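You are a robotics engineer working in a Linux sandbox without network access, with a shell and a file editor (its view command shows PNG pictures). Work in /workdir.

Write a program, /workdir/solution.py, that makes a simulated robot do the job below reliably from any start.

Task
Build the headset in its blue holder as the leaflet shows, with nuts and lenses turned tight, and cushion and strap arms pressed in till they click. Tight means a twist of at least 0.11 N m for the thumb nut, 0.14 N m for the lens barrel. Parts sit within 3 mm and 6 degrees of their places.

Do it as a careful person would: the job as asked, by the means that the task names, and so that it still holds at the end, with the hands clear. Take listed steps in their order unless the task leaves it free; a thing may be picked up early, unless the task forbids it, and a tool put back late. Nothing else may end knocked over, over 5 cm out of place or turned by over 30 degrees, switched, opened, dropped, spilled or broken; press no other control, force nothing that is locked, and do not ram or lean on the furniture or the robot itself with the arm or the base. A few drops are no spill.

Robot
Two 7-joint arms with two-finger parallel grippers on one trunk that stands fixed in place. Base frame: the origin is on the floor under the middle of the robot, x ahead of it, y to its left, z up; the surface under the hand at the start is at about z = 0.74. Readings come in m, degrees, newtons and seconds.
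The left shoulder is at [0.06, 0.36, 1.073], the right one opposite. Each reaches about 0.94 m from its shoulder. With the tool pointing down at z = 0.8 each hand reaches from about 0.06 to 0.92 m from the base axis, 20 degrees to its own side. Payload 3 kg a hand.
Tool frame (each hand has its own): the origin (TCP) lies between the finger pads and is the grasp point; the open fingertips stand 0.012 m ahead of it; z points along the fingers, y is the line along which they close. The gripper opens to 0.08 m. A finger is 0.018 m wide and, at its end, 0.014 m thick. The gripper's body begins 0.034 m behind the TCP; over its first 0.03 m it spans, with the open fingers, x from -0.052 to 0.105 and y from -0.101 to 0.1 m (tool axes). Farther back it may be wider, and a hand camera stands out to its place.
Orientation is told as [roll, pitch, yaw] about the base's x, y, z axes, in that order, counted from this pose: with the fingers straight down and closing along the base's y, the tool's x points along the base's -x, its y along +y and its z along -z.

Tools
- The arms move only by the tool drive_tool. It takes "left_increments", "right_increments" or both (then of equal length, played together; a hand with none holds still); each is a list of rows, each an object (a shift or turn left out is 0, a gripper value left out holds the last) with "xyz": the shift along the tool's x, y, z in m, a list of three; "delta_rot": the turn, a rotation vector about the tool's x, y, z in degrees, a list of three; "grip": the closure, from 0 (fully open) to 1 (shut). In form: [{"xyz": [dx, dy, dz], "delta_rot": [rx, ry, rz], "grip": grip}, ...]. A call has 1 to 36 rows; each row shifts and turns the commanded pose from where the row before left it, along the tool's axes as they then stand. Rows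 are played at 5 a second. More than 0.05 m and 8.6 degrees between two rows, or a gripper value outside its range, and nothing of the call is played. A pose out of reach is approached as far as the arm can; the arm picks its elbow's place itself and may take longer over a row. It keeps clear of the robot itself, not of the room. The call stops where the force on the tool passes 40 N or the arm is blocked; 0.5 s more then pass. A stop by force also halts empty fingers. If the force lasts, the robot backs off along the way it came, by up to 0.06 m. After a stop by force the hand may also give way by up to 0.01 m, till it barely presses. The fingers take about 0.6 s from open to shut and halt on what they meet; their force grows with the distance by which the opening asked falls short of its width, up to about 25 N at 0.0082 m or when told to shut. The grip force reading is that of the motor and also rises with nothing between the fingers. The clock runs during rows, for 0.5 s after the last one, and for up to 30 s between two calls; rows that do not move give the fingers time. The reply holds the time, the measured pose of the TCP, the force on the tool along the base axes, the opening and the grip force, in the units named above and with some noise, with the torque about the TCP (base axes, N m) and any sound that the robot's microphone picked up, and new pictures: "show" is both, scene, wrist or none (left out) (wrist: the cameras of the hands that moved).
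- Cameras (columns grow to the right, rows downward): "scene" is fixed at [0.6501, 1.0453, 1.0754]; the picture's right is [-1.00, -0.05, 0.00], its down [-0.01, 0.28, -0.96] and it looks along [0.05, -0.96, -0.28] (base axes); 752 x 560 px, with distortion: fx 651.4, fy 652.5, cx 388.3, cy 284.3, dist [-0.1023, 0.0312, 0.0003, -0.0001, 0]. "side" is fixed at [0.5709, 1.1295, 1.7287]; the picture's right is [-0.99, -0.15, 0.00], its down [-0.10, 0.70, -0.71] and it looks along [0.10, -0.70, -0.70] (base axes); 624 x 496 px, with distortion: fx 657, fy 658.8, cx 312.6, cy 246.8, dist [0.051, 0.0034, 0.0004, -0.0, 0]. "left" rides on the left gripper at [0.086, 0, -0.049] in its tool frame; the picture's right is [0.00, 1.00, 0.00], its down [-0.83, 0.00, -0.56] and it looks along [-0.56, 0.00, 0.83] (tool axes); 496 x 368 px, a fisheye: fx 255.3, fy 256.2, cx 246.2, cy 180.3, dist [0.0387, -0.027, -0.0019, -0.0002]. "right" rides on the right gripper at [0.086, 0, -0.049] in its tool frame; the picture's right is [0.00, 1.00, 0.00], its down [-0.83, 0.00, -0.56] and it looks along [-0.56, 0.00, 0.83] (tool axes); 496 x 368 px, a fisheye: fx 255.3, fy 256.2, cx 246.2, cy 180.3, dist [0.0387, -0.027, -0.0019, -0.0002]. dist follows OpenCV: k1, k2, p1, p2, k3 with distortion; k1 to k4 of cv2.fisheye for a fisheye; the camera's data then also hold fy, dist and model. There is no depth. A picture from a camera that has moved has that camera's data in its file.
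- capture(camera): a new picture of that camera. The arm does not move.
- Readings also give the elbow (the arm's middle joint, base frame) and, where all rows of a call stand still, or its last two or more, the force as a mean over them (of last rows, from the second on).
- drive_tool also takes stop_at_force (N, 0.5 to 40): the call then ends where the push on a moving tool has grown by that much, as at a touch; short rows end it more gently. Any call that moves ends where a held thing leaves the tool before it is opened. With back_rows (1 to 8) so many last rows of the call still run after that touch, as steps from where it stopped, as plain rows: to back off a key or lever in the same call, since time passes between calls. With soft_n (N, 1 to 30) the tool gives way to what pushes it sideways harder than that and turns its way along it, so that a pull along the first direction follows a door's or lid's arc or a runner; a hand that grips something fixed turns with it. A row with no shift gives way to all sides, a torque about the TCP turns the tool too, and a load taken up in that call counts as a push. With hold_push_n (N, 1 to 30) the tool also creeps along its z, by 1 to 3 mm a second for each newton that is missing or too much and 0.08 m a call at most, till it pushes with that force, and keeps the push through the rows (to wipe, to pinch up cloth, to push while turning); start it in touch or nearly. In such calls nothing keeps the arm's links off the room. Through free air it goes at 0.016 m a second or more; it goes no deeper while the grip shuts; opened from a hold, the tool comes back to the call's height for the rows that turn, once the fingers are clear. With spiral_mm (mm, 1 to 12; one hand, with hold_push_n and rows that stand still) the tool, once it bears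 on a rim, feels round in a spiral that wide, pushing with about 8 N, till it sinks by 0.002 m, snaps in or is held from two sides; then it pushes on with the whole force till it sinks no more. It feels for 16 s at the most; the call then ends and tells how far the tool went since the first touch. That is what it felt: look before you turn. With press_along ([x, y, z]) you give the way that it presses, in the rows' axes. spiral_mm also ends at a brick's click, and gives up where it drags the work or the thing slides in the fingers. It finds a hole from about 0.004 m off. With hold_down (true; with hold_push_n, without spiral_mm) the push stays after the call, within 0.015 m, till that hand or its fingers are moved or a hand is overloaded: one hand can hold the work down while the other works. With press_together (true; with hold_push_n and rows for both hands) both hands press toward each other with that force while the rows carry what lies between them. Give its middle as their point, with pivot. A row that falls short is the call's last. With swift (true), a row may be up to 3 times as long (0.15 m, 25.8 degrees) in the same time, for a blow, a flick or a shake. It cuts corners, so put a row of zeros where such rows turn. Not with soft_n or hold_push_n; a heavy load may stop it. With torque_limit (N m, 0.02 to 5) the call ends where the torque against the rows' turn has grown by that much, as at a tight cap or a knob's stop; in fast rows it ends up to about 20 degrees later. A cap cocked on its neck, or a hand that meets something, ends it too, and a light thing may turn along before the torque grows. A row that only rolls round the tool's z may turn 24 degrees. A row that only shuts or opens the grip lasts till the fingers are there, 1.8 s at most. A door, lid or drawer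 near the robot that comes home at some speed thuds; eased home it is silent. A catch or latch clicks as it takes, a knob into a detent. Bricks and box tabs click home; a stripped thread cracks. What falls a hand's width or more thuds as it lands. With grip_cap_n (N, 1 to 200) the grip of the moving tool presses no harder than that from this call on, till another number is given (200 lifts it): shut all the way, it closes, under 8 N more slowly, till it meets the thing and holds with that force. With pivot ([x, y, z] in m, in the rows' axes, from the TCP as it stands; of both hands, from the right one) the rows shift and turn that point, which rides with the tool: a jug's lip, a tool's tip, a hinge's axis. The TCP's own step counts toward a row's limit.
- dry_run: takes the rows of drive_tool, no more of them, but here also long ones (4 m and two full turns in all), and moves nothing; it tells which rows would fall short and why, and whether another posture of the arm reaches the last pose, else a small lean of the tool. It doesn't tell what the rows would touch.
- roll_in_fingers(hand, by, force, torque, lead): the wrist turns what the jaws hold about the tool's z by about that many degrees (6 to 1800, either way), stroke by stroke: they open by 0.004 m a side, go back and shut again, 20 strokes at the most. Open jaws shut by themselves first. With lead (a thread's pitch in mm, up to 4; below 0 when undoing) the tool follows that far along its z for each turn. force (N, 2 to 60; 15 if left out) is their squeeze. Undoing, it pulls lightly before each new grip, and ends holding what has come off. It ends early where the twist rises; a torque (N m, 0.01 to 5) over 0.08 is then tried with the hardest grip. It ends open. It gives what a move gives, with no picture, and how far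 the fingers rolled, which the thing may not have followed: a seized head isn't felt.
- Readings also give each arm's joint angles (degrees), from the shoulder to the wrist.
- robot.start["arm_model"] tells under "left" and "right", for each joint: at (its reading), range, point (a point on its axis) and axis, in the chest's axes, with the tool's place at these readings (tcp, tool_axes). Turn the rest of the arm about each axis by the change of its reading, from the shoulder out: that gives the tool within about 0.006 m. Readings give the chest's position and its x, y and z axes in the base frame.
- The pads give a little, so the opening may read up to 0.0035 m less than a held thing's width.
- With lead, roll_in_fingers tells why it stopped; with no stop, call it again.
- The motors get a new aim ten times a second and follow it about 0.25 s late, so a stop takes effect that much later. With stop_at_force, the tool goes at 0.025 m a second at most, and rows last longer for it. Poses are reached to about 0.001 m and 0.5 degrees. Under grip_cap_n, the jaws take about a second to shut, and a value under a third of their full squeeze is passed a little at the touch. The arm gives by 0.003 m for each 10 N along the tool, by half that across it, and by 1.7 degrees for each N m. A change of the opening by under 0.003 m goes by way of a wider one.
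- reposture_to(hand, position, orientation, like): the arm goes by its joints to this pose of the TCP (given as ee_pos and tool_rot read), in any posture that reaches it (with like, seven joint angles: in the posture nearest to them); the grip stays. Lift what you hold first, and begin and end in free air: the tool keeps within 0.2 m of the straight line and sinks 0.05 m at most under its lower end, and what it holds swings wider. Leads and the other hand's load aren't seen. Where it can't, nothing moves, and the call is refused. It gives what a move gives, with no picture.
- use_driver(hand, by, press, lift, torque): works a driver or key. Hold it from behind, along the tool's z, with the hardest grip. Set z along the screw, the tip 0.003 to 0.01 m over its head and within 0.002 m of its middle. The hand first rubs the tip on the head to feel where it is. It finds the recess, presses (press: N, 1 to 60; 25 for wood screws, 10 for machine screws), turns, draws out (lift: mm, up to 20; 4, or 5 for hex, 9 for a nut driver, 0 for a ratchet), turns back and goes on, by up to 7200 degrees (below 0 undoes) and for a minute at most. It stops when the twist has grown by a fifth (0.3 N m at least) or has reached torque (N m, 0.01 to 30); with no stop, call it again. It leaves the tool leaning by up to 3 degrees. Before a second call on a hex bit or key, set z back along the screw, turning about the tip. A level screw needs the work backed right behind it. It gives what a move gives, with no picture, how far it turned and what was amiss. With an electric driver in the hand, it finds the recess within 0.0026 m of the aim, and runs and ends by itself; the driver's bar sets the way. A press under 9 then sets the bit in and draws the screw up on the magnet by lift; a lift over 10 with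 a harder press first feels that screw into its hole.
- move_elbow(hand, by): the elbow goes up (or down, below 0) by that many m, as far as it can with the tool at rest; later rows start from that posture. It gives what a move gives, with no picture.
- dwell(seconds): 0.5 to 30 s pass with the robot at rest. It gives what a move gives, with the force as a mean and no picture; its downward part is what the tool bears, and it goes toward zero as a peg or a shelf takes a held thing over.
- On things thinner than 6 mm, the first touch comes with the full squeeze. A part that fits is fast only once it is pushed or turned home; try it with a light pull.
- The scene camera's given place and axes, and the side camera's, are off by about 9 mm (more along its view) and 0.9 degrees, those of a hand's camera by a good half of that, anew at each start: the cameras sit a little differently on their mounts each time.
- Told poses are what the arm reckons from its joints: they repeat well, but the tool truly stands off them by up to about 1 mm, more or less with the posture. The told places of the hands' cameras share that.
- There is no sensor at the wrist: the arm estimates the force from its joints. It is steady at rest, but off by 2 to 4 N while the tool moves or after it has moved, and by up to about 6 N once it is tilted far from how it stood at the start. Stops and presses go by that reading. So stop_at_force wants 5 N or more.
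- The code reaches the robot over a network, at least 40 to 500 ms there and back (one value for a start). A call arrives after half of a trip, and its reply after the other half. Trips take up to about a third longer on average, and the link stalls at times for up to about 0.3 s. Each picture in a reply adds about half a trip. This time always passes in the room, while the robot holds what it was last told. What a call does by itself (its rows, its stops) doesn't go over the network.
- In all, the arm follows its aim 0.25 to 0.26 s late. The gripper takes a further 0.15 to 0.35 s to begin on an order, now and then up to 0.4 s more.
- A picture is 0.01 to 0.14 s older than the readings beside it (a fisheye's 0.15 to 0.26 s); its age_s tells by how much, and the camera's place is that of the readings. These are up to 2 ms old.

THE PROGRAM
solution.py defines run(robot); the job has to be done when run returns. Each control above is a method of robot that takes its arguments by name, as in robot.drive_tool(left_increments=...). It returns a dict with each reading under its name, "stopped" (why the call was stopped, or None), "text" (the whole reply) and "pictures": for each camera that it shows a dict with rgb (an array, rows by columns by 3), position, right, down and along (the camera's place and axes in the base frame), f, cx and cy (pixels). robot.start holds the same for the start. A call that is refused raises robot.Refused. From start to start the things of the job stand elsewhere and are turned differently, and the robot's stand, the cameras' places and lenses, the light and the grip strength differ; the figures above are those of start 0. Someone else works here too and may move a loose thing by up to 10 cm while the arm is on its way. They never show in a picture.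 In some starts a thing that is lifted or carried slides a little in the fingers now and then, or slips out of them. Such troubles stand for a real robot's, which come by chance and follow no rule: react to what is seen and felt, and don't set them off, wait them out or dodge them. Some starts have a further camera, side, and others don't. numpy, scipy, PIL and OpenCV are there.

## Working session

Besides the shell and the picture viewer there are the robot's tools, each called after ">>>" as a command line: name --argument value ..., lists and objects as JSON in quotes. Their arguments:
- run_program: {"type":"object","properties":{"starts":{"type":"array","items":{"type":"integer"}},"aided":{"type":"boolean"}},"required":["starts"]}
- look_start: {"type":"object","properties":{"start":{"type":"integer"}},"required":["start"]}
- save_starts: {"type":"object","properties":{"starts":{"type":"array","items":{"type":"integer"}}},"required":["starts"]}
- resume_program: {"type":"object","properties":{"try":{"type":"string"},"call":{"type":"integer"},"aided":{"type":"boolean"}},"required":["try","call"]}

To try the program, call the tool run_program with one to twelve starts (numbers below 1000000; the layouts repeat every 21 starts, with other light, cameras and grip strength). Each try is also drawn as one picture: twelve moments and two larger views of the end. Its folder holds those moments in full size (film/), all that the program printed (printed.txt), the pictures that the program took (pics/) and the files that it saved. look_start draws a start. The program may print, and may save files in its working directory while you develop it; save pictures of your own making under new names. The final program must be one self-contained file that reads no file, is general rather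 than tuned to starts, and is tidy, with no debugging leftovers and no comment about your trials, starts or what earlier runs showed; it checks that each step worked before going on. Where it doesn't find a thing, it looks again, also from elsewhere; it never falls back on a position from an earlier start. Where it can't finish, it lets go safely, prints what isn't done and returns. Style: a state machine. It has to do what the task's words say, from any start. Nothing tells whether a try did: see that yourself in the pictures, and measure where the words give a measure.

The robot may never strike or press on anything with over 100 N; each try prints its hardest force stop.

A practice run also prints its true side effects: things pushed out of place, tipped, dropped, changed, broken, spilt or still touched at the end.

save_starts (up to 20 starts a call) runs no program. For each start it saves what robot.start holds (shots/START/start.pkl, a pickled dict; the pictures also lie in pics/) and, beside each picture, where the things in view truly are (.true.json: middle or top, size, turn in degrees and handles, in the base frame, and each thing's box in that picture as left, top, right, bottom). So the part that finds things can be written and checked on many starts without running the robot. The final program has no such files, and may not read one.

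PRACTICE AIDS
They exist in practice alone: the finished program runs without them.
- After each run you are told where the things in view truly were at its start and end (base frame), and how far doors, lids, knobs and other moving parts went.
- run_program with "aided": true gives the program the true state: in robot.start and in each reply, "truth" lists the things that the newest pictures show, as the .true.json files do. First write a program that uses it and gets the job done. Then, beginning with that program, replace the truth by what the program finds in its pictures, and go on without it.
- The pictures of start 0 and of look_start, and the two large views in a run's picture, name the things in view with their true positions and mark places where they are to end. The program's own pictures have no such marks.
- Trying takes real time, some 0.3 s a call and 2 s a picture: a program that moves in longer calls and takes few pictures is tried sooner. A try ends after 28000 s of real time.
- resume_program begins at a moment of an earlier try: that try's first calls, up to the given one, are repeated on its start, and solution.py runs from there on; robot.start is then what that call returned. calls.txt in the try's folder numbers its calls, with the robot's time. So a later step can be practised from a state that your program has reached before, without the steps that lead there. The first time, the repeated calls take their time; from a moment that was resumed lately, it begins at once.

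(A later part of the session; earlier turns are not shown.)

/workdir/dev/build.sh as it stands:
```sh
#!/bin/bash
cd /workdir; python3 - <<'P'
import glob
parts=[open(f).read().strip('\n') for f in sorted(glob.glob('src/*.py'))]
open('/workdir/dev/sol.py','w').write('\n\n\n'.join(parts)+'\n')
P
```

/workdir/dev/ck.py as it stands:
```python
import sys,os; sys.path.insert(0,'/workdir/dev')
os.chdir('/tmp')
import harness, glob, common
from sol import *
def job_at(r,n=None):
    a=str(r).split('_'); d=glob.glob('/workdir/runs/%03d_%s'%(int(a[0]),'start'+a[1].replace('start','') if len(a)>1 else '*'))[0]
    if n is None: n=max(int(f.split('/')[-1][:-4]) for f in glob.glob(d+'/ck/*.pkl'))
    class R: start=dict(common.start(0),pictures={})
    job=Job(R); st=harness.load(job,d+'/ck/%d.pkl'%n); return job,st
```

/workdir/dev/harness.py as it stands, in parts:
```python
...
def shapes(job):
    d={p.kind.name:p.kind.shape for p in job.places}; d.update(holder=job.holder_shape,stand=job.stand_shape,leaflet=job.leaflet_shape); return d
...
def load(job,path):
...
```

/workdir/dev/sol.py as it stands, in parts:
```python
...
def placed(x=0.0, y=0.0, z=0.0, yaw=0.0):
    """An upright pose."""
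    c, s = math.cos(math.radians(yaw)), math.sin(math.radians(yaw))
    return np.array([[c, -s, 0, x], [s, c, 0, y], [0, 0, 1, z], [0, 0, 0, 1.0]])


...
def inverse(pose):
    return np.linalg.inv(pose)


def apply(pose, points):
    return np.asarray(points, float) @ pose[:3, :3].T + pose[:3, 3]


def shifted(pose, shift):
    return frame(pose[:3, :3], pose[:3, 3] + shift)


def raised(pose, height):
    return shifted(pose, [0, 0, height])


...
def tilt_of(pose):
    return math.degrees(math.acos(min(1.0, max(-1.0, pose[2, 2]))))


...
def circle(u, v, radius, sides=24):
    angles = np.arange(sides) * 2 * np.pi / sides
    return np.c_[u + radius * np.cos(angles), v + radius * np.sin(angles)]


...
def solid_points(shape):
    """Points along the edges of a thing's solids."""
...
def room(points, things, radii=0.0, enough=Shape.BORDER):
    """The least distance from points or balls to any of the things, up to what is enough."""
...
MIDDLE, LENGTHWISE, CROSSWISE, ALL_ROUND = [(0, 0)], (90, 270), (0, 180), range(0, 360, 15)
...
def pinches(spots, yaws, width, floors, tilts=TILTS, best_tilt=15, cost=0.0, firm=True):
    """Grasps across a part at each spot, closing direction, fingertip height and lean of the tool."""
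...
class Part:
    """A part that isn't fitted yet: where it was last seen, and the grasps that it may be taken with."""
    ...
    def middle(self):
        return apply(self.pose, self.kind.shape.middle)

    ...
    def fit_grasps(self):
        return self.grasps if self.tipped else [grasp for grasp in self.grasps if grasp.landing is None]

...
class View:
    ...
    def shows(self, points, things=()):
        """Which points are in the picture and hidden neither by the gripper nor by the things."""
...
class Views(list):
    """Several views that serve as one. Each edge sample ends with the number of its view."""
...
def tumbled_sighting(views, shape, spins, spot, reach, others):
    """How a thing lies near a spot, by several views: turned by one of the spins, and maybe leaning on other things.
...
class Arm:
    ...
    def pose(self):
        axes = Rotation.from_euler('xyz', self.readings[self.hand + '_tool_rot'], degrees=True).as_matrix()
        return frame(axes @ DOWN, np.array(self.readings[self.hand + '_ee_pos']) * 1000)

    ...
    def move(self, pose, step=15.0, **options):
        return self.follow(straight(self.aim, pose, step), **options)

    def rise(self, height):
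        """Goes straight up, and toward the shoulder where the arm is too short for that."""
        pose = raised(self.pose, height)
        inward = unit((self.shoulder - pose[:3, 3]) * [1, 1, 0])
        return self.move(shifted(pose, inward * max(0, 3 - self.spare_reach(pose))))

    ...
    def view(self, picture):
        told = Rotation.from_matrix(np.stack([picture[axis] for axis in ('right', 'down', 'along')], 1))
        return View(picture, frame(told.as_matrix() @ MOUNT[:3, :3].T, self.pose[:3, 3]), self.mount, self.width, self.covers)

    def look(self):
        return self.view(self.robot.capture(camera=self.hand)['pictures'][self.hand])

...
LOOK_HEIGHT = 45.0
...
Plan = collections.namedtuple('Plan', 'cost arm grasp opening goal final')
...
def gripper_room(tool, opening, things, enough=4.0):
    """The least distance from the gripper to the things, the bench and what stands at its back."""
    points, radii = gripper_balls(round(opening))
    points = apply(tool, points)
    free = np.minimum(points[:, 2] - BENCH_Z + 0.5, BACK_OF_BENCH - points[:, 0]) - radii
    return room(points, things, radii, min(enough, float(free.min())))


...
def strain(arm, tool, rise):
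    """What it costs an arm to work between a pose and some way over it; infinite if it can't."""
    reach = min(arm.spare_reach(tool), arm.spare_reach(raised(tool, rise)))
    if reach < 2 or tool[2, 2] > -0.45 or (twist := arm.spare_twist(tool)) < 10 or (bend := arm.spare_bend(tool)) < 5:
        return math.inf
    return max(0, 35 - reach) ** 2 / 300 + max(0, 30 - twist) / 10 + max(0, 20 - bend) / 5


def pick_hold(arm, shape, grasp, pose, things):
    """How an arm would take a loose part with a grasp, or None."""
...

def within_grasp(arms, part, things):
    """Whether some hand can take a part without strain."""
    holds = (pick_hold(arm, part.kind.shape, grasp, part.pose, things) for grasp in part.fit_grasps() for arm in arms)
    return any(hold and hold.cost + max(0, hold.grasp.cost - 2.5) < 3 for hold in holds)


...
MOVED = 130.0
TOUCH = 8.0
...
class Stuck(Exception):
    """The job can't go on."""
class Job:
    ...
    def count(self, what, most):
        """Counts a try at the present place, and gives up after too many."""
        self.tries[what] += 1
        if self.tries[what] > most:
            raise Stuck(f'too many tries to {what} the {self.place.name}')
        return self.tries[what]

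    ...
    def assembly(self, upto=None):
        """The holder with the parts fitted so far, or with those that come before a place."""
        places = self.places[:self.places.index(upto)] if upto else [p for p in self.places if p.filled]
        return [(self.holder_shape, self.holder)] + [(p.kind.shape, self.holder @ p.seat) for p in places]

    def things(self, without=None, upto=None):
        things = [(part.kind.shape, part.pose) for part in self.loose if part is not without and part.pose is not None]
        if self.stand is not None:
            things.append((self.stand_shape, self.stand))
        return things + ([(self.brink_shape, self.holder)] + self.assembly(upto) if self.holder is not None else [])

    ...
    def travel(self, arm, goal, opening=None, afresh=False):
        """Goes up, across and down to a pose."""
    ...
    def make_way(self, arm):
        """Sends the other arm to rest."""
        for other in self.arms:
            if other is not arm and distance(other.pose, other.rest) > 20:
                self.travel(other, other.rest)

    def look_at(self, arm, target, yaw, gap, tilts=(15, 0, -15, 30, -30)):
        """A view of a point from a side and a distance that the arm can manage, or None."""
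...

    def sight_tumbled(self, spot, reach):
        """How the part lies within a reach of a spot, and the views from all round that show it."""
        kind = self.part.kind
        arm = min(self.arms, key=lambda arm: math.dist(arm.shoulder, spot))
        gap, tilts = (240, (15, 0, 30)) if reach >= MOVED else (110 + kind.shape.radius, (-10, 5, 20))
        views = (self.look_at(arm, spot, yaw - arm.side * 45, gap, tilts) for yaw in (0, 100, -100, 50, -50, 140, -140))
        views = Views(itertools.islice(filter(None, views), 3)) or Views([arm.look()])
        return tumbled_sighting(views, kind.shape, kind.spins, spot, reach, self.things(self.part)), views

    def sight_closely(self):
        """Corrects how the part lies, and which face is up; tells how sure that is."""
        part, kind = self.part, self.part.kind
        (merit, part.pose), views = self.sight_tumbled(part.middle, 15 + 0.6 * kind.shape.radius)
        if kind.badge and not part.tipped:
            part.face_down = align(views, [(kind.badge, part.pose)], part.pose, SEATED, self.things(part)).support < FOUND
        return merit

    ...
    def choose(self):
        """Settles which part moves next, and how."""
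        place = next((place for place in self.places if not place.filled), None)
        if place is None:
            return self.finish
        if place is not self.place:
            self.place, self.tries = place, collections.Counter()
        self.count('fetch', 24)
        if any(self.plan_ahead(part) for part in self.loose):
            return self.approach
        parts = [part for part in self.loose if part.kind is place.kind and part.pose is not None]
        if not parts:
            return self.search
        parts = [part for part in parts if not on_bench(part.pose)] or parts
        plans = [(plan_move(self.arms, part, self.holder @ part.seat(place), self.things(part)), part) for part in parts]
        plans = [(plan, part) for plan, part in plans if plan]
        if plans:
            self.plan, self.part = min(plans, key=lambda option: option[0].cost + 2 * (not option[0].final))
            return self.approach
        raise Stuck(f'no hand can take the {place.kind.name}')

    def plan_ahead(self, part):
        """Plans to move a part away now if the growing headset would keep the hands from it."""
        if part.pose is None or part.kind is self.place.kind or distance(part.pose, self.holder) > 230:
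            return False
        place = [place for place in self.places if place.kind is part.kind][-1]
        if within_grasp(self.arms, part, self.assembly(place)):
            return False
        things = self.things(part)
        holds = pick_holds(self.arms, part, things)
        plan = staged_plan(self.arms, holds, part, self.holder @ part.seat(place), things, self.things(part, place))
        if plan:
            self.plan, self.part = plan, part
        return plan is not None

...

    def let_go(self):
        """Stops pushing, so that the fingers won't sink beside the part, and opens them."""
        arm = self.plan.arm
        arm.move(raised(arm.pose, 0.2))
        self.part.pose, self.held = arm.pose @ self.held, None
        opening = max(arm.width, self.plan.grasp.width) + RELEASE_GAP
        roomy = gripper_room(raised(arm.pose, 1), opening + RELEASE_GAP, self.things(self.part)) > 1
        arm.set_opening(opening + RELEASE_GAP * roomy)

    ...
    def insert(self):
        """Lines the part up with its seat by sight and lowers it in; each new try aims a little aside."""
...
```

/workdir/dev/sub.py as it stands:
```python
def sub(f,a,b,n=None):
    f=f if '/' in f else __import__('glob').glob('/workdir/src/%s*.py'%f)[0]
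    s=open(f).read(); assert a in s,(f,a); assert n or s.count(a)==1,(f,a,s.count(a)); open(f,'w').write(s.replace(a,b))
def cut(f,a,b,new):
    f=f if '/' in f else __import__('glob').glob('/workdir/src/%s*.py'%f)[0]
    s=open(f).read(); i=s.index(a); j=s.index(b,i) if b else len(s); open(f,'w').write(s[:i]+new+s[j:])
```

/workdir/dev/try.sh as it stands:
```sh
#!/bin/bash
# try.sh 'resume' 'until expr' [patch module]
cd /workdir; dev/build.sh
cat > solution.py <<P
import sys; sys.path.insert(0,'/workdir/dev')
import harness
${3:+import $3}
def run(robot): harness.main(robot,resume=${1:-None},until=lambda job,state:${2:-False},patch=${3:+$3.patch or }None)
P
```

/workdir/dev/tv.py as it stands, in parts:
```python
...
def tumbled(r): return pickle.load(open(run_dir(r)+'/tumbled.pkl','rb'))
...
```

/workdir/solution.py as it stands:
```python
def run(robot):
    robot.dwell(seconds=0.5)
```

View /workdir/v/a.png

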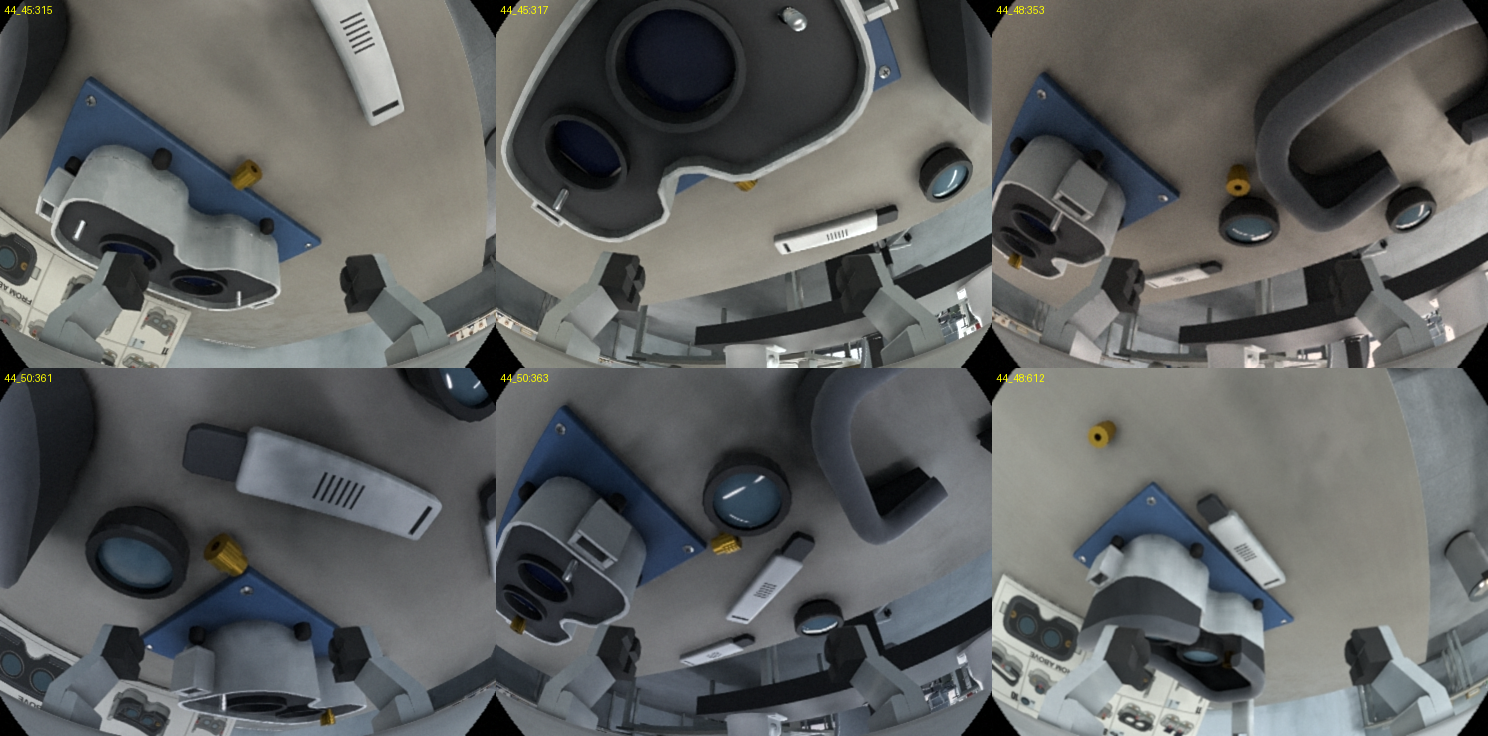

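```bash
cd /workdir; python3 - <<'E'
import sys; sys.path.insert(0,'dev')
from sub import *
cut('60',"def within_grasp(",None,'''def within_grasp(arms, part, pose, things):
    """Whether some hand could take a part without strain if it lay at a pose."""
    holds = (pick_hold(arm, part.kind.shape, grasp, pose, things) for grasp in part.fit_grasps() for arm in arms)
    return any(hold and hold.cost + max(0, hold.grasp.cost - 2.5) < 3 for hold in holds)


def drag_plan(arms, part, things):
    """How to set the shut fingertips on a part and draw it along the bench into the open, or None."""
    points, plans = apply(raised(part.pose, 3), solid_points(part.kind.shape)), []
    ways = []
    for way in np.concatenate([circle(0, 0, length, 16) for length in (25, 45, 70)]):
        free = [room(points + [*share * way, 0], things) for share in np.linspace(0, 1, 8)]
        if min(free) > min(free[0], 2) - 1:
            ways.append((np.linalg.norm(way) / 30 - free[-1] / 5, np.r_[way, 0]))
    top = placed(*part.middle[:2], points[:, 2].max() - 3)
    for cost, way in sorted(ways, key=lambda option: option[0])[:12]:
        goal = shifted(part.pose, way)
        cost += 5 * (not within_grasp(arms, part, goal, things))
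        for arm, touch in itertools.product(arms, pinches(MIDDLE, range(0, 360, 30), 0, (0,), (0, 20, 40), 0)):
            tools = [shifted(top @ touch.pose, share * way) for share in (0, 0.5, 1)]
            total = cost + touch.cost + max(strain(arm, tool, LOOK_HEIGHT) for tool in tools)
            if total < min((plan.cost for plan in plans), default=math.inf) and all(
                    gripper_room(tool, 0, things) > 2 for tool in tools):
                plans.append(Plan(total, arm, touch._replace(pose=inverse(part.pose) @ tools[0]), 0, goal, False))
    return plans[-1] if plans else None
''')
sub('70',"within_grasp(self.arms, part, self.assembly(place))","within_grasp(self.arms, part, part.pose, self.assembly(place))")
sub('70',"""            return self.approach
        raise Stuck(f'no hand can take the {place.kind.name}')
""","""            return self.approach
        self.part = parts[self.count('take', 5) % len(parts)]
        if plan := drag_plan(self.arms, self.part, self.things(self.part)):
            self.plan = plan
            return self.drag
        return self.locate
""")
sub('70',"""    def let_go(self):
""",'''    def drag(self):
        """Draws a part that no hand can take into the open, with a light push of the shut fingertips."""
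        arm, part = self.plan.arm, self.part
        tool = part.pose @ self.plan.grasp.pose
        self.make_way(arm)
        self.travel(arm, raised(tool, 15), 0)
        arm.move(raised(tool, -10), 2, stop_at_force=TOUCH)
        arm.move(shifted(raised(arm.pose, -1), (self.plan.goal - part.pose)[:3, 3]), 5, stop_at_force=3 * TOUCH)
        arm.rise(LOOK_HEIGHT)
        part.pose = self.plan.goal
        return self.locate

    def let_go(self):
''')
cut('70',"    def sight_tumbled(self","    def sight_closely(",'''    def sight_tumbled(self, spot, reach):
        """How the part lies within a reach of a spot, and the views from all round that show it."""
        kind, others, close = self.part.kind, self.things(self.part), reach < MOVED
        arm = min(self.arms, key=lambda arm: math.dist(arm.shoulder, spot))
        gap, tilts = (110 + kind.shape.radius, (-10, 5, 20)) if close else (240, (15, 0, 30))
        clear, hindered = [], []
        for yaw in 0, 100, -100, 50, -50, 140, -140:
            if len(clear) < 3 and (view := self.look_at(arm, spot, yaw - arm.side * 45, gap, tilts)):
                (hindered if close and not view.shows(spot[None], others)[0] else clear).append(view)
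        views = Views((clear + hindered)[:3] or [arm.look()])
        return tumbled_sighting(views, kind.shape, kind.spins, spot, reach, others), views

''')
E
grep -n "^def circle" -A6 src/*.py; dev/build.sh; cat > /tmp/t.py <<'E'
import sys,time; sys.path.insert(0,'/workdir/dev')
from ck import *
import glob,pickle
for r,n in (('44_45',319),('44_48',355),('44_50',365),('44_48',614)):
    job,st=job_at(r,n); 
    T=pickle.load(open(glob.glob('/workdir/runs/044_start%s/tumbled.pkl'%r[3:])[0],'rb'))
    t=[t for t in T if t[0][-1][0]==n][0]; S=harness.shapes(job); S[None]=job.brink_shape
    part=Part([p.kind for p in job.places if p.kind.name==t[1]][0]); part.pose=t[7]; th=[(S[a],p) for a,p in t[5]]
    t0=time.time(); p=drag_plan(job.arms,part,th); print(r,p and (round(p.cost,1),p.arm.hand,(p.goal-part.pose)[:2,3],180-tilt_of(part.pose@p.grasp.pose),within_grasp(job.arms,part,p.goal,th)),time.time()-t0)
E
python3 /tmp/t.py
```

```text
src/10_geometry.py:77:def circle(u, v, radius, sides=24):
src/10_geometry.py-78-    angles = np.arange(sides) * 2 * np.pi / sides
src/10_geometry.py-79-    return np.c_[u + radius * np.cos(angles), v + radius * np.sin(angles)]
src/10_geometry.py-80-
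src/10_geometry.py-81-
src/10_geometry.py-82-def mirrored(half):
src/10_geometry.py-83-    """A closed outline from its right half, given from front to back."""
44_45 (np.float64(-5.7), 'left', array([-49.5, -49.5]), 8.537736562175269e-07, True) 5.484877824783325
44_48 (np.float64(-5.9), 'right', array([23.1 ,  9.57]), 0.0, True) 0.33266377449035645
44_50 (np.float64(2.5), 'left', array([-26.79,  64.67]), 0.0, False) 2.0223941802978516
44_48 (np.float64(-5.0), 'left', array([-70.,   0.]), 19.99999999999997, True) 7.732944011688232
```

```bash
cd /workdir; grep -B14 "Giving up" runs/044_start{45,48,50}/log.txt | grep EXAMINE; dev/try.sh "('044_start45',313)" "job.places[9].filled or state=='give_up'"
```

```text
runs/044_start45/log.txt-EXAMINE @313
runs/044_start48/log.txt-EXAMINE @349
runs/044_start48/log.txt-EXAMINE @607
runs/044_start50/log.txt-EXAMINE @358
```

```bash
cd /workdir && ls && wc -l src/*.py dev/sol.py && cat solution.py | head -60 && cat dev/try.sh && cat dev/build.sh
```

```text
dev
pics
runs
shots
solution.py
src
src_031
src_035
src_039
start0
v
    19 src/00_head.py
    92 src/10_geometry.py
   174 src/20_shape.py
   234 src/30_models.py
   235 src/35_parts.py
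   418 src/40_vision.py
   224 src/50_arm.py
   212 src/60_planning.py
   622 src/70_job.py
  2246 dev/sol.py
  4476 total
import sys; sys.path.insert(0,'/workdir/dev')
import harness

def run(robot): harness.main(robot,resume=('044_start45',313),until=lambda job,state:job.places[9].filled or state=='give_up',patch=None)
#!/bin/bash
# try.sh 'resume' 'until expr' [patch module]
cd /workdir; dev/build.sh
cat > solution.py <<P
import sys; sys.path.insert(0,'/workdir/dev')
import harness
${3:+import $3}
def run(robot): harness.main(robot,resume=${1:-None},until=lambda job,state:${2:-False},patch=${3:+$3.patch or }None)
P
#!/bin/bash
cd /workdir; python3 - <<'P'
import glob
parts=[open(f).read().strip('\n') for f in sorted(glob.glob('src/*.py'))]
open('/workdir/dev/sol.py','w').write('\n\n\n'.join(parts)+'\n')
P
```

```bash
cd /workdir && cat src/70_job.py
```

```text
# ---------------------------------------------------------------- the job

FOUND, LIKELY = 0.3, 0.17
MOVED = 130.0
TOUCH = 8.0
STAYED, SLID, SWUNG = (0.3, 0.3, 0.3, 0.3, 0.4, 0.3), (0.7, 0.3, 3.5, 0.5, 2.5, 0.5), (1.5, 0.3, 3.5, 0.5, 11, 0.5)
NUDGES = 1.3 * np.array([(0, 0, 0), (1, 0, 0), (-1, 0, 0), (0, -1, 0), (0, 1, 0),
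                         (1, -1, 0), (-1, -1, 0), (1, 1, 0), (-1, 1, 0)])
SEATED, ASKEW = (0.7, 0.7, 0.5, 0.3, 0.3, 0.7), (1.5, 1.5, 2.5, 2.0, 2.0, 2.0)
FACING_ROBOT = (-120, -60)
OUTLOOKS = (630, 420), (845, 350), (600, 140)


class Stuck(Exception):
    """The job can't go on."""


class Job:
    """The state machine: each state is a method that returns the next state."""

    def __init__(self, robot):
        readings = dict(robot.start)
        self.arms = [Arm(robot, hand, readings) for hand in ('left', 'right')]
        self.places = leaflet_places()
        self.loose = [Part(place.kind) for place in self.places]
        self.holder_shape, self.cover_shape = holder_shape(), cover_shape()
        self.leaflet_shape, self.stand_shape, self.brink_shape = leaflet_shape(), stand_shape(), brink_shape()
        self.holder = self.stand = None
        self.views = [arm.view(readings['pictures'][arm.hand]) for arm in self.arms if arm.hand in readings['pictures']]
        self.place = self.part = self.plan = self.held = None
        self.tries = collections.Counter()

    def step(self, state):
        """Runs a state and gives the next one."""
        try:
            return state()
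        except Dropped:
            return self.recover
        except Blocked:
            return self.back_off if self.plan else self.give_up
        except Stuck as why:
            print(f'Giving up: {why}.')
            return self.give_up

    def count(self, what, most):
        """Counts a try at the present place, and gives up after too many."""
        self.tries[what] += 1
        if self.tries[what] > most:
            raise Stuck(f'too many tries to {what} the {self.place.name}')
        return self.tries[what]

    # What is where.

    def assembly(self, upto=None):
        """The holder with the parts fitted so far, or with those that come before a place."""
        places = self.places[:self.places.index(upto)] if upto else [p for p in self.places if p.filled]
        return [(self.holder_shape, self.holder)] + [(p.kind.shape, self.holder @ p.seat) for p in places]

    def things(self, without=None, upto=None):
        things = [(part.kind.shape, part.pose) for part in self.loose if part is not without and part.pose is not None]
        if self.stand is not None:
            things.append((self.stand_shape, self.stand))
        return things + ([(self.brink_shape, self.holder)] + self.assembly(upto) if self.holder is not None else [])

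    def note_parts(self, views, kinds, low=BENCH_LOW, high=BENCH_HIGH, least=FOUND):
        """Takes the best sightings between two corners of the bench as the places of loose parts."""
        seen = []
        for kind in kinds:
            wanted, sure = sum(part.kind is kind for part in self.loose), []
            for view in views:
                for merit, pose in sightings(view, kind.shape, BENCH_Z, low, high, wanted + 2) if len(sure) < wanted else ():
                    seen.append((merit, kind, levelled(pose, BENCH_Z)))
                    if merit > 0.5 and all(distance(pose, other) > 14 for other in sure):
                        sure.append(pose)
        unmatched = list(self.loose)
        for merit, kind, pose in sorted(seen, key=lambda sight: -sight[0]):
            gaps = {part: 15 if part.pose is None else distance(part.pose, pose) for part in unmatched if part.kind is kind}
            part = min(gaps, key=gaps.get, default=None)
            if part and gaps[part] < MOVED and merit > (least if gaps[part] <= 15 else 0.45):
                if room(apply(pose, [(0, 0, 1)]), self.things(part)) > 3:
                    part.pose = pose
                    unmatched.remove(part)

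    def sight_assembly(self, view, others):
        """Corrects the headset's pose, which has some play in the holder, by its outermost parts."""
        housing = next(index for index, place in enumerate(self.places) if place.name == 'visor housing')
        things = [(self.cover_shape, self.holder)] + self.assembly()[1:]
        fit = align(view, things[housing + 1:] or things, self.holder, (1.2, 1.2, 0.5, 0.08, 0.08, 0.5), others)
        holder = levelled(fit.change @ self.holder, BENCH_Z)
        if fit.count > 180 and fit.support > (0.3 if distance(holder, self.holder) < 1.5 else 0.42):
            self.plan = self.plan._replace(goal=holder @ inverse(self.holder) @ self.plan.goal)
            self.holder = holder

    def sight_load(self, view):
        """Corrects how the part sits in the fingers, where it may have slid."""
        shape, pose = self.part.kind.shape, view.tool @ self.held
        across = unit(np.cross(view.tool[:3, 1], UP))
        about = frame(np.stack([across, view.tool[:3, 1], np.cross(across, view.tool[:3, 1])], 1), view.tool[:3, 3])
        stayed, slid, swung = (align(view, [(shape, pose)], about, sigma, self.assembly()) for sigma in (STAYED, SLID, SWUNG))
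        fit = slid if slid.support > stayed.support + (0.06 if self.short_of_seat() > 1.3 else 0.12) else stayed
        fit = swung if swung.support > fit.support + 0.1 else fit
        self.held = inverse(view.tool) @ fit.change @ pose

    def sight_both(self):
        view = self.plan.arm.look()
        self.sight_load(view)
        self.sight_assembly(view, [(self.part.kind.shape, view.tool @ self.held)])

    # Getting about.

    def clear_way(self, arm, goal, opening):
        """The poses that lead over all things toward a goal. A load is kept low, so that it can't fall far."""
        start, loaded = arm.pose, self.held is not None
        things = self.things(self.part if loaded else None)
        points, radii = gripper_balls(round(opening))
        if loaded:
            load = apply(self.held, solid_points(self.part.kind.shape))
            points, radii = np.r_[points, load], np.r_[radii, np.zeros(len(load))]
        floor = BENCH_Z + (14 if distance(start, goal) < 60 else 26 if loaded else 65)

        def lowest(pose):
            there = apply(pose, points)
            least = floor - there[:, 2].min()
            for lift in (least if loaded else max(least, 0)) + np.arange(0, 260, 6):
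                if room(there + [0, 0, lift], things, radii, 10) > 9:
                    break
            return pose[2, 3] + lift

        way = arm.arc(start, goal, 3)
        heights = np.array([lowest(pose) for pose in way])
        heights[[0, -1]] = np.maximum(heights[[0, -1]], [start[2, 3], goal[2, 3]])
        heights = np.minimum(np.maximum.accumulate(heights), np.maximum.accumulate(heights[::-1])[::-1])
        return [raised(pose, z - pose[2, 3]) for pose, z in zip(way[::3], ndimage.maximum_filter1d(heights, 7)[::3])]

    def travel(self, arm, goal, opening=None, afresh=False):
        """Goes up, across and down to a pose."""
        start, way = arm.pose, self.clear_way(arm, goal, max(arm.width, opening or 0))
        rise = straight(start, way[0], 18) + way[:1] if distance(start, way[0]) > 1 else []
        across = [pose for a, b in itertools.pairwise(way) for pose in straight(a, b, 45 if self.held is None else 25, 8.2)]
        sink = way[-1:] + straight(way[-1], goal, 18) if distance(way[-1], goal) > 0.1 else []
        grips = {len(rise): opening} if opening is not None and abs(opening - arm.width) > 3 else None
        stopped = arm.follow(rise + across + (sink + [goal] if self.held is None else []), grips)
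        if arm.tangled and not afresh:
            arm.untangle()
            return self.travel(arm, goal, opening, True)
        arm.settle()
        if sink and self.held is not None and not stopped:
            stopped = arm.move(goal, 5, stop_at_force=1.5 * TOUCH)
        if stopped and distance(arm.pose, goal) > 8:
            raise Blocked()

    def make_way(self, arm):
        """Sends the other arm to rest."""
        for other in self.arms:
            if other is not arm and distance(other.pose, other.rest) > 20:
                self.travel(other, other.rest)

    def look_at(self, arm, target, yaw, gap, tilts=(15, 0, -15, 30, -30)):
        """A view of a point from a side and a distance that the arm can manage, or None."""
        for farther, tilt in itertools.product((0, 60, 120), tilts):
            pose = arm.viewpoint(np.array(target, float), yaw, tilt, gap + farther)
            if strain(arm, pose, 0) < 1 and gripper_room(pose, WIDEST, self.things(), 21) > 20:
                with contextlib.suppress(Blocked):
                    self.make_way(arm)
                    self.travel(arm, pose, WIDEST)
                    return arm.look()
                arm.rise(30)
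        return None

    def outlooks(self, arm):
        """Spots from over which an arm's half of the bench can be seen."""
        middle = 0 if self.holder is None else self.holder[1, 3]
        return [np.array([x, middle + arm.side * y, BENCH_Z]) for x, y in OUTLOOKS]

    def overlook(self, arm, yaw):
        return list(filter(None, (self.look_at(arm, spot, yaw, 300) for spot in self.outlooks(arm))))

    def sight_tumbled(self, spot, reach):
        """How the part lies within a reach of a spot, and the views from all round that show it."""
        kind, others, close = self.part.kind, self.things(self.part), reach < MOVED
        arm = min(self.arms, key=lambda arm: math.dist(arm.shoulder, spot))
        gap, tilts = (110 + kind.shape.radius, (-10, 5, 20)) if close else (240, (15, 0, 30))
        clear, hindered = [], []
        for yaw in 0, 100, -100, 50, -50, 140, -140:
            if len(clear) < 3 and (view := self.look_at(arm, spot, yaw - arm.side * 45, gap, tilts)):
                (hindered if close and not view.shows(spot[None], others)[0] else clear).append(view)
        views = Views((clear + hindered)[:3] or [arm.look()])
        return tumbled_sighting(views, kind.shape, kind.spins, spot, reach, others), views

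    def sight_closely(self):
        """Corrects how the part lies, and which face is up; tells how sure that is."""
        part, kind = self.part, self.part.kind
        (merit, part.pose), views = self.sight_tumbled(part.middle, 15 + 0.6 * kind.shape.radius)
        if kind.badge and not part.tipped:
            part.face_down = align(views, [(kind.badge, part.pose)], part.pose, SEATED, self.things(part)).support < FOUND
        return merit

    # The states that find things.

    def find_holder(self):
        views = self.views
        for arm in self.arms + [None]:
            seen = [sight for view in views for sight in
                    sightings(view, self.holder_shape, BENCH_Z, count=1, sigma=(4, 4, 4, 0.5, 0.5, 3))]
            merit, pose = max(seen, key=lambda sight: sight.merit, default=(0, None))
            if merit > FOUND:
                self.holder = levelled(pose, BENCH_Z)
                for each in self.arms:
                    each.covers = self.assembly()
                return self.survey
            views = self.overlook(arm, 0) if arm else []
        raise Stuck('the holder was not found')

    def survey(self):
        """Learns how each camera sits from views of the holder, and finds the parts."""
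        wide, close = [], []
        for arm in self.arms[::-1]:
            outlooks, views = self.overlook(arm, 0), []
            for gaps in (220, 160), (160, 220):
                views += filter(None, (self.look_at(arm, self.holder[:3, 3], arm.side * yaw, gap)
                                       for yaw, gap in zip((0, 50, -20, -65, -185, -130), itertools.cycle(gaps))))
                if (holder := calibrate(arm, views, self.holder_shape, self.holder)) is not None:
                    break
            else:
                raise Stuck(f'the {arm.hand} camera does not show the holder well enough')
            self.holder = holder
            for view in outlooks:
                view.remount(arm.mount)
            wide, close = wide + outlooks, close + views
        self.views = []
        self.note_parts(wide + close, dict.fromkeys(part.kind for part in self.loose))
        return self.find_leaflet

    def find_leaflet(self):
        """Finds the leaflet, which the hands have to keep clear of."""
        behind = self.holder @ placed(0, 190)
        low, high = behind[:2, 3] - [100, 250], behind[:2, 3] + [120, 250]
        for arm, yaw in itertools.product(self.arms, (0, 180)):
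            view = self.look_at(arm, behind[:3, 3] + [0, 0, 50], yaw, 380, (-10, -25) if yaw == 0 else (50, 40))
            seen = sightings(view, self.leaflet_shape, BENCH_Z, low, high, 2, yaws=FACING_ROBOT) if view else []
            if seen and seen[0].merit > FOUND:
                self.stand = seen[0].pose @ LEAN
                return self.choose
        self.stand = behind @ LEAN
        return self.choose

    def search(self):
        """Looks over the whole bench for a part that the next place needs, upright and by turns in any way."""
        self.part = part = next(part for part in self.loose if part.kind is self.place.kind)
        if self.count('find', 5) % 2:
            views = [view for yaw in (0, 180) for arm in self.arms for view in self.overlook(arm, yaw)]
            self.note_parts(views, [part.kind], least=LIKELY)
        else:
            spots = [spot for arm in self.arms for spot in self.outlooks(arm)] + [self.holder[:3, 3]]
            part.pose = max((self.sight_tumbled(spot, 1.3 * MOVED)[0] for spot in spots), key=lambda seen: seen.merit).pose
        return self.choose if part.pose is None else self.examine

    def relocate(self):
        """Looks from farther off whether the part lies upright near where it was last seen."""
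        arm, part, was = self.plan.arm, self.part, self.part.pose
        spot, part.pose = was[:2, 3], None
        view = self.look_at(arm, (*spot, BENCH_Z), arm.twist(arm.pose)[0], 240) or arm.look()
        self.note_parts([view], dict.fromkeys(other.kind for other in self.loose), spot - MOVED, spot + MOVED)
        if part.pose is not None and on_bench(was) and self.count('relocate', 20) % 2:
            return self.choose
        part.pose = was if part.pose is None else part.pose
        return self.locate

    def locate(self):
        """Looks from all round where the part has come to lie."""
        self.part.pose = self.sight_tumbled(self.part.middle, MOVED)[0].pose
        return self.examine

    def examine(self):
        """Looks whether the part is really there. The longer it has been sought, the less sure the sight has to be."""
        if self.sight_closely() < 0.25 - 0.02 * self.tries['find']:
            self.part.pose = None
        return self.choose

    # The states that move a part.

    def choose(self):
        """Settles which part moves next, and how."""
        place = next((place for place in self.places if not place.filled), None)
< truncated lines 285-314 >
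...ings(part)
        holds = pick_holds(self.arms, part, things)
        plan = staged_plan(self.arms, holds, part, self.holder @ part.seat(place), things, self.things(part, place))
        if plan:
            self.plan, self.part = plan, part
        return plan is not None

    def approach(self):
        """Brings the open hand over the part and looks whether it still lies there."""
        arm, part = self.plan.arm, self.part
        self.make_way(arm)
        self.travel(arm, drawn_back(part.pose @ self.plan.grasp.pose, LOOK_HEIGHT), self.plan.opening)
        view, shape, was, others = arm.look(), part.kind.shape, part.pose, self.things(part)
        near, far = (align(view, [(shape, was)], was, lying(shape, was, doubt), others) for doubt in (1.5, 6.0))
        fit = far if near.support < 0.6 and far.support > near.support + 0.08 else near
        pose = fit.change @ was
        colours = view.colour_match(shape, pose, others) if on_bench(was) else 0.6
        if fit.support < 0.55 and fit.support * colours < LIKELY:
            part.distrust(self.plan.grasp)
            return self.relocate
        part.pose = levelled(pose, BENCH_Z) if on_bench(was) else pose
        return self.pick if distance(was, pose) < 4 else self.choose

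    def pick(self):
        """Takes the part and measures how it sits in the fingers."""
        arm, part, grasp = self.plan.arm, self.part, self.plan.grasp
        tool = part.pose @ grasp.pose
        arm.move(drawn_back(tool, 22))
        arm.move(tool, 4, stop_at_force=TOUCH)
        if arm.pose[2, 3] < tool[2, 3] + 2:
            arm.set_opening(0)
            if -(4 if grasp.firm else 20) < arm.width - grasp.width < 2 and arm.width > 1:
                doubt = (0.8, 0.8, 0.15, 0.1, 0.1, 2) if grasp.firm else (8, 8, 0.15, 0.1, 0.1, 15)
                doubt = doubt if on_bench(part.pose) else TUMBLED
                merit, pose = sighting(arm.look(), part.kind.shape, part.pose, doubt, self.things(part))
                self.held, arm.loaded = inverse(arm.pose) @ (pose if merit > 0.12 else part.pose), True
                return self.carry if self.plan.final else self.set_down
            arm.set_opening(self.plan.opening)
        part.distrust(grasp)
        arm.rise(LOOK_HEIGHT)
        return self.relocate

    def drag(self):
        """Draws a part that no hand can take into the open, with a light push of the shut fingertips."""
        arm, part = self.plan.arm, self.part
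        tool = part.pose @ self.plan.grasp.pose
        self.make_way(arm)
        self.travel(arm, raised(tool, 15), 0)
        arm.move(raised(tool, -10), 2, stop_at_force=TOUCH)
        arm.move(shifted(raised(arm.pose, -1), (self.plan.goal - part.pose)[:3, 3]), 5, stop_at_force=3 * TOUCH)
        arm.rise(LOOK_HEIGHT)
        part.pose = self.plan.goal
        return self.locate

    def let_go(self):
        """Stops pushing, so that the fingers won't sink beside the part, and opens them."""
        arm = self.plan.arm
        arm.move(raised(arm.pose, 0.2))
        self.part.pose, self.held = arm.pose @ self.held, None
        opening = max(arm.width, self.plan.grasp.width) + RELEASE_GAP
        roomy = gripper_room(raised(arm.pose, 1), opening + RELEASE_GAP, self.things(self.part)) > 1
        arm.set_opening(opening + RELEASE_GAP * roomy)

    def set_down(self):
        """Lays the part on the free spot."""
        arm, tumbled = self.plan.arm, not on_bench(self.part.pose)
        tool = self.plan.goal @ inverse(self.held)
        self.travel(arm, raised(tool, 18))
        arm.move(raised(tool, -1), 3, stop_at_force=TOUCH)
        self.let_go()
        arm.rise(LOOK_HEIGHT)
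        if tumbled:
            self.sight_closely()
        else:
            self.part.pose = levelled(self.part.pose, BENCH_Z)
            self.part.moves += 1
        return self.choose

    def put_back(self):
        """Takes the part in the fingers to a free spot, without trying to turn it over."""
        arm, part, grasp = self.plan.arm, self.part, self.plan.grasp
        if grasp.landing is not None:
            grasp = grasp._replace(landing=resting(part.kind.shape, turn_of(part.pose)))
        hold = Hold(0.0, arm, grasp, self.plan.opening)
        plan = plan_to_spot([hold], part.kind, arm.pose[:2, 3] - [150, 0], self.things(part))
        if plan is None:
            raise Stuck(f'there is no room to lay the {part.kind.name} down')
        self.plan = plan
        return self.set_down

    def carry(self):
        """Brings the part over its seat. A big one would hide the headset, so it halts beside it for a look."""
        arm, kind = self.plan.arm, self.part.kind
        if kind.shape.radius > 50:
            self.travel(arm, shifted(self.over_seat(kind.hover + 30), -90 * self.holder[:3, 1]))
            self.sight_both()
            if self.ill_held():
                return self.put_back
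        self.travel(arm, self.over_seat(kind.hover + 8))
        return self.insert

    # The states that fit a part.

    def over_seat(self, height):
        """The tool's pose that holds the part at a height over its seat."""
        return raised(self.plan.goal @ inverse(self.held), height)

    def short_of_seat(self):
        """How far the part in the fingers stands over where it should bear."""
        return (self.plan.arm.pose @ self.held)[2, 3] - self.plan.goal[2, 3] - self.part.kind.proud

    def ill_held(self):
        """Whether the part has turned or slid in the fingers too far to be fitted."""
        arm, kind = self.plan.arm, self.part.kind
        return (tilt_of(self.held @ self.plan.grasp.pose) > (4.5 if kind.thread else 8)
                or arm.width < self.plan.grasp.width - 5
                or gripper_room(self.over_seat(kind.proud), arm.width, self.assembly()) < -1.5)

    def lower(self, tool):
        """Lowers the part until it bears; where it catches, eases it in with small circles."""
        arm, proud, before = self.plan.arm, self.part.kind.proud, math.inf
        arm.move(raised(tool, -2), 2, stop_at_force=TOUCH)
        while 1.3 < (short := self.short_of_seat()) < before - 1:
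            pressed, before = raised(tool, proud + short - 2), short
            ring = [shifted(pressed, [radius * math.cos(angle), radius * math.sin(angle), 0])
                    for radius, angle in zip(np.linspace(0.6, 2.0, 15), np.arange(15) * np.pi / 3)]
            arm.follow(ring + [pressed], stop_at_force=2.5 * TOUCH)
            tool = shifted(tool, (arm.pose - tool)[:3, 3] * [1, 1, 0])
            arm.move(raised(tool, proud + self.short_of_seat() + 0.5))
            arm.move(raised(tool, -2), 2, stop_at_force=TOUCH)

    def takes_both_studs(self, tool):
        """Lowers a part that rocks in the fingers just past the studs' tips, and looks if it stays level."""
        arm = self.plan.arm
        arm.move(raised(tool, self.part.kind.hover - 7), 1.5, stop_at_force=TOUCH)
        self.sight_load(arm.look())
        return tilt_of(arm.pose @ self.held) < 1.5 and self.short_of_seat() < self.part.kind.hover - 5

    def insert(self):
        """Lines the part up with its seat by sight and lowers it in; each new try aims a little aside."""
        arm, kind = self.plan.arm, self.part.kind
        tries = self.count('insert', 3 * len(NUDGES)) % len(NUDGES)
        arm.settle()
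        self.sight_both()
        if self.ill_held():
            return self.put_back
        tool = shifted(self.over_seat(0), NUDGES[tries - 1] @ self.holder[:3, :3].T)
        arm.move(raised(tool, kind.hover))
        arm.clicked = False
        if not kind.rocks or self.takes_both_studs(tool):
            self.lower(tool)
            self.sight_both()
            if 1.3 < self.short_of_seat() < 6:
                self.lower(self.over_seat(0))
        if self.short_of_seat() > 1.8:
            arm.move(raised(arm.pose, tool[2, 3] + kind.hover + 8 - arm.pose[2, 3]), 4)
            if tries:
                return self.insert if tries % 5 else self.carry
            self.part.distrust(self.plan.grasp)
            return self.put_back
        if kind.proud:
            return self.screw if kind.thread else self.click
        self.let_go()
        return self.inspect

    def height_on_thread(self, expected):
        """How far the part is seen to stand over its seat."""
        goal = self.plan.goal
        fit = align(self.plan.arm.look(), [(self.part.kind.shape, raised(goal, expected))], goal,
                    (0.5, 0.5, 1.5, 0.05, 0.05, 0.01), self.assembly())
        return expected + apply(fit.change, goal[:3, 3])[2] - goal[2, 3]

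    def stroke_range(self):
        """The pose where a stroke begins on the seated part, and the stroke's angle."""
        tool = raised(self.plan.goal @ self.plan.grasp.pose, 1.0)
        back, forth = free_roll(self.plan.arm, tool, self.plan.grasp.width, self.assembly())
        return tool @ placed(yaw=back), forth - back

    def screw(self):
        """Starts the part on its thread."""
        arm, thread = self.plan.arm, self.part.kind.thread
        start, angle = self.stroke_range()
        ahead = angle - arm.twist(start)[0] + arm.twist(arm.pose)[0]
        arm.move(raised(arm.pose, -0.5))
        self.part.pose, self.held, arm.loaded = self.plan.goal, None, False
        arm.drive(rolls(min(ahead, 0.7 * thread.angle)))
        return self.run_down if thread.angle > 2 * angle else self.tighten

    def run_down(self):
        """Runs the part down a long thread with light strokes of the wrist, and ends with a firm one."""
        arm, kind = self.plan.arm, self.part.kind
        loose, light = self.plan.grasp.width + RELEASE_GAP, self.plan.grasp.width - 2
        start, angle = self.stroke_range()
        advance, height = kind.proud * angle / kind.thread.angle, kind.proud
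        for _ in range(4):
            count, was = max(2, round(height / advance)), height
            for _ in range(count):
                height = max(0, height - advance)
                arm.stroke(raised(start, max(0, height - 1)), loose, angle, light)
            height = self.height_on_thread(height)
            if height < 0.4 or height > was - count * advance / 3:
                break
        arm.stroke(start, loose, angle, 0)
        return self.tighten

    def tighten(self):
        """Turns the part on until the wrist feels the twist that it needs."""
        arm, thread, loose = self.plan.arm, self.part.kind.thread, self.plan.grasp.width + RELEASE_GAP
        start, angle = self.stroke_range()
        if self.count('tighten', 16) % 4 == 0 and thread.angle > 2 * angle:
            arm.stroke(start, loose, angle, 0)
        arm.stroke(start @ placed(yaw=max(0, angle - 75) / 2), loose)
        reply = arm.call('roll_in_fingers', hand=arm.hand, by=55, force=25, torque=thread.torque)
        return self.inspect if 'rose to the torque' in reply['text'] else self.tighten

    def click(self):
        """Presses the part in with the grip until it clicks."""
        arm = self.plan.arm
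        if not arm.clicked:
            resting = arm.aim
            arm.move(raised(resting, -8), 2)
            arm.move(resting, 4)
        self.let_go()
        return self.inspect if arm.clicked else self.press

    def press(self):
        """Presses on the part from above with the fingertips."""
        tries = self.count('press in', 3)
        self.plan.arm.rise(40)
        self.part.pose = self.plan.goal
        ways = [(strain(arm, self.holder @ way.pose, 25) + way.cost + (arm is not self.plan.arm), arm, way)
                for arm in self.arms for way in self.place.presses]
        _, arm, way = min(ways, key=lambda option: option[0])
        tool = self.holder @ way.pose
        self.plan = self.plan._replace(arm=arm)
        self.make_way(arm)
        self.travel(arm, raised(tool, 20), way.width)
        arm.set_opening(way.width)
        arm.clicked = False
        arm.move(raised(tool, -14), 2, stop_at_force=15 + 6 * tries)
        return self.inspect if arm.clicked else self.press

    def inspect(self):
        """Looks whether the part sits in its place, if need be from more sides; else it is loose again."""
        arm, part, shape = self.plan.arm, self.part, self.part.kind.shape
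        arm.rise(40)
        yaw = arm.twist(arm.pose)[0]
        for turned in 0, 50, -50:
            view = turned and self.look_at(arm, self.plan.goal[:3, 3], yaw + turned, 140) or arm.look()
            self.sight_assembly(view, [(shape, self.plan.goal)])
            goal, others = self.plan.goal, self.assembly()
            seated, askew = (align(view, [(shape, goal)], goal, sigma, others) for sigma in (SEATED, ASKEW))
            points = apply(goal, solid_points(shape))
            off = (apply(askew.change, points) - points)[:, 2].max()
            if not part.kind.proud and off > 2.5 and askew.support > max(0.5, seated.support + 0.12):
                self.count('seat', 4)
                part.pose = askew.change @ goal
                return self.choose
            colours = 1 if part.kind.proud else view.colour_match(shape, goal, others, fitted=True)
            if seated.support > 0.65 or seated.support * colours > LIKELY:
                self.place.filled = True
                self.loose.remove(part)
                return self.choose
        return self.locate

    # The states after a mishap, and the last ones.

    def recover(self):
        """Goes on after the part has slipped out of the fingers."""
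        arm = self.plan.arm
        self.part.pose, self.held = arm.pose @ self.held, None
        self.part.pose = raised(self.part.pose, BENCH_Z + 15 - self.part.middle[2])
        arm.rise(30)
        return self.locate

    def back_off(self):
        """Goes on after an arm was stopped on its way."""
        self.count('reach', 6)
        for arm in self.arms:
            if distance(arm.pose, arm.rest) > 20:
                arm.rise(40)
        if self.part in self.loose:
            self.part.distrust(self.plan.grasp)
        return self.choose if self.held is None else self.put_back

    def give_up(self):
        """Lays down what a hand holds, and opens the fingers."""
        with contextlib.suppress(Blocked, Dropped, Stuck):
            if self.held is not None:
                self.put_back()
                self.set_down()
            elif self.plan:
                self.plan.arm.set_opening(self.plan.opening)
        return self.finish

    def finish(self):
        """Takes the hands clear and tells what isn't done."""
        for arm in self.arms:
            with contextlib.suppress(Blocked, Dropped):
                self.travel(arm, arm.rest)
        missing = [place.name for place in self.places if not place.filled]
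        print('Not fitted: ' + ', '.join(missing) + '.' if missing else 'The headset is built.')


def run(robot):
    job = Job(robot)
    state = job.find_holder
    while state:
        state = job.step(state)
```

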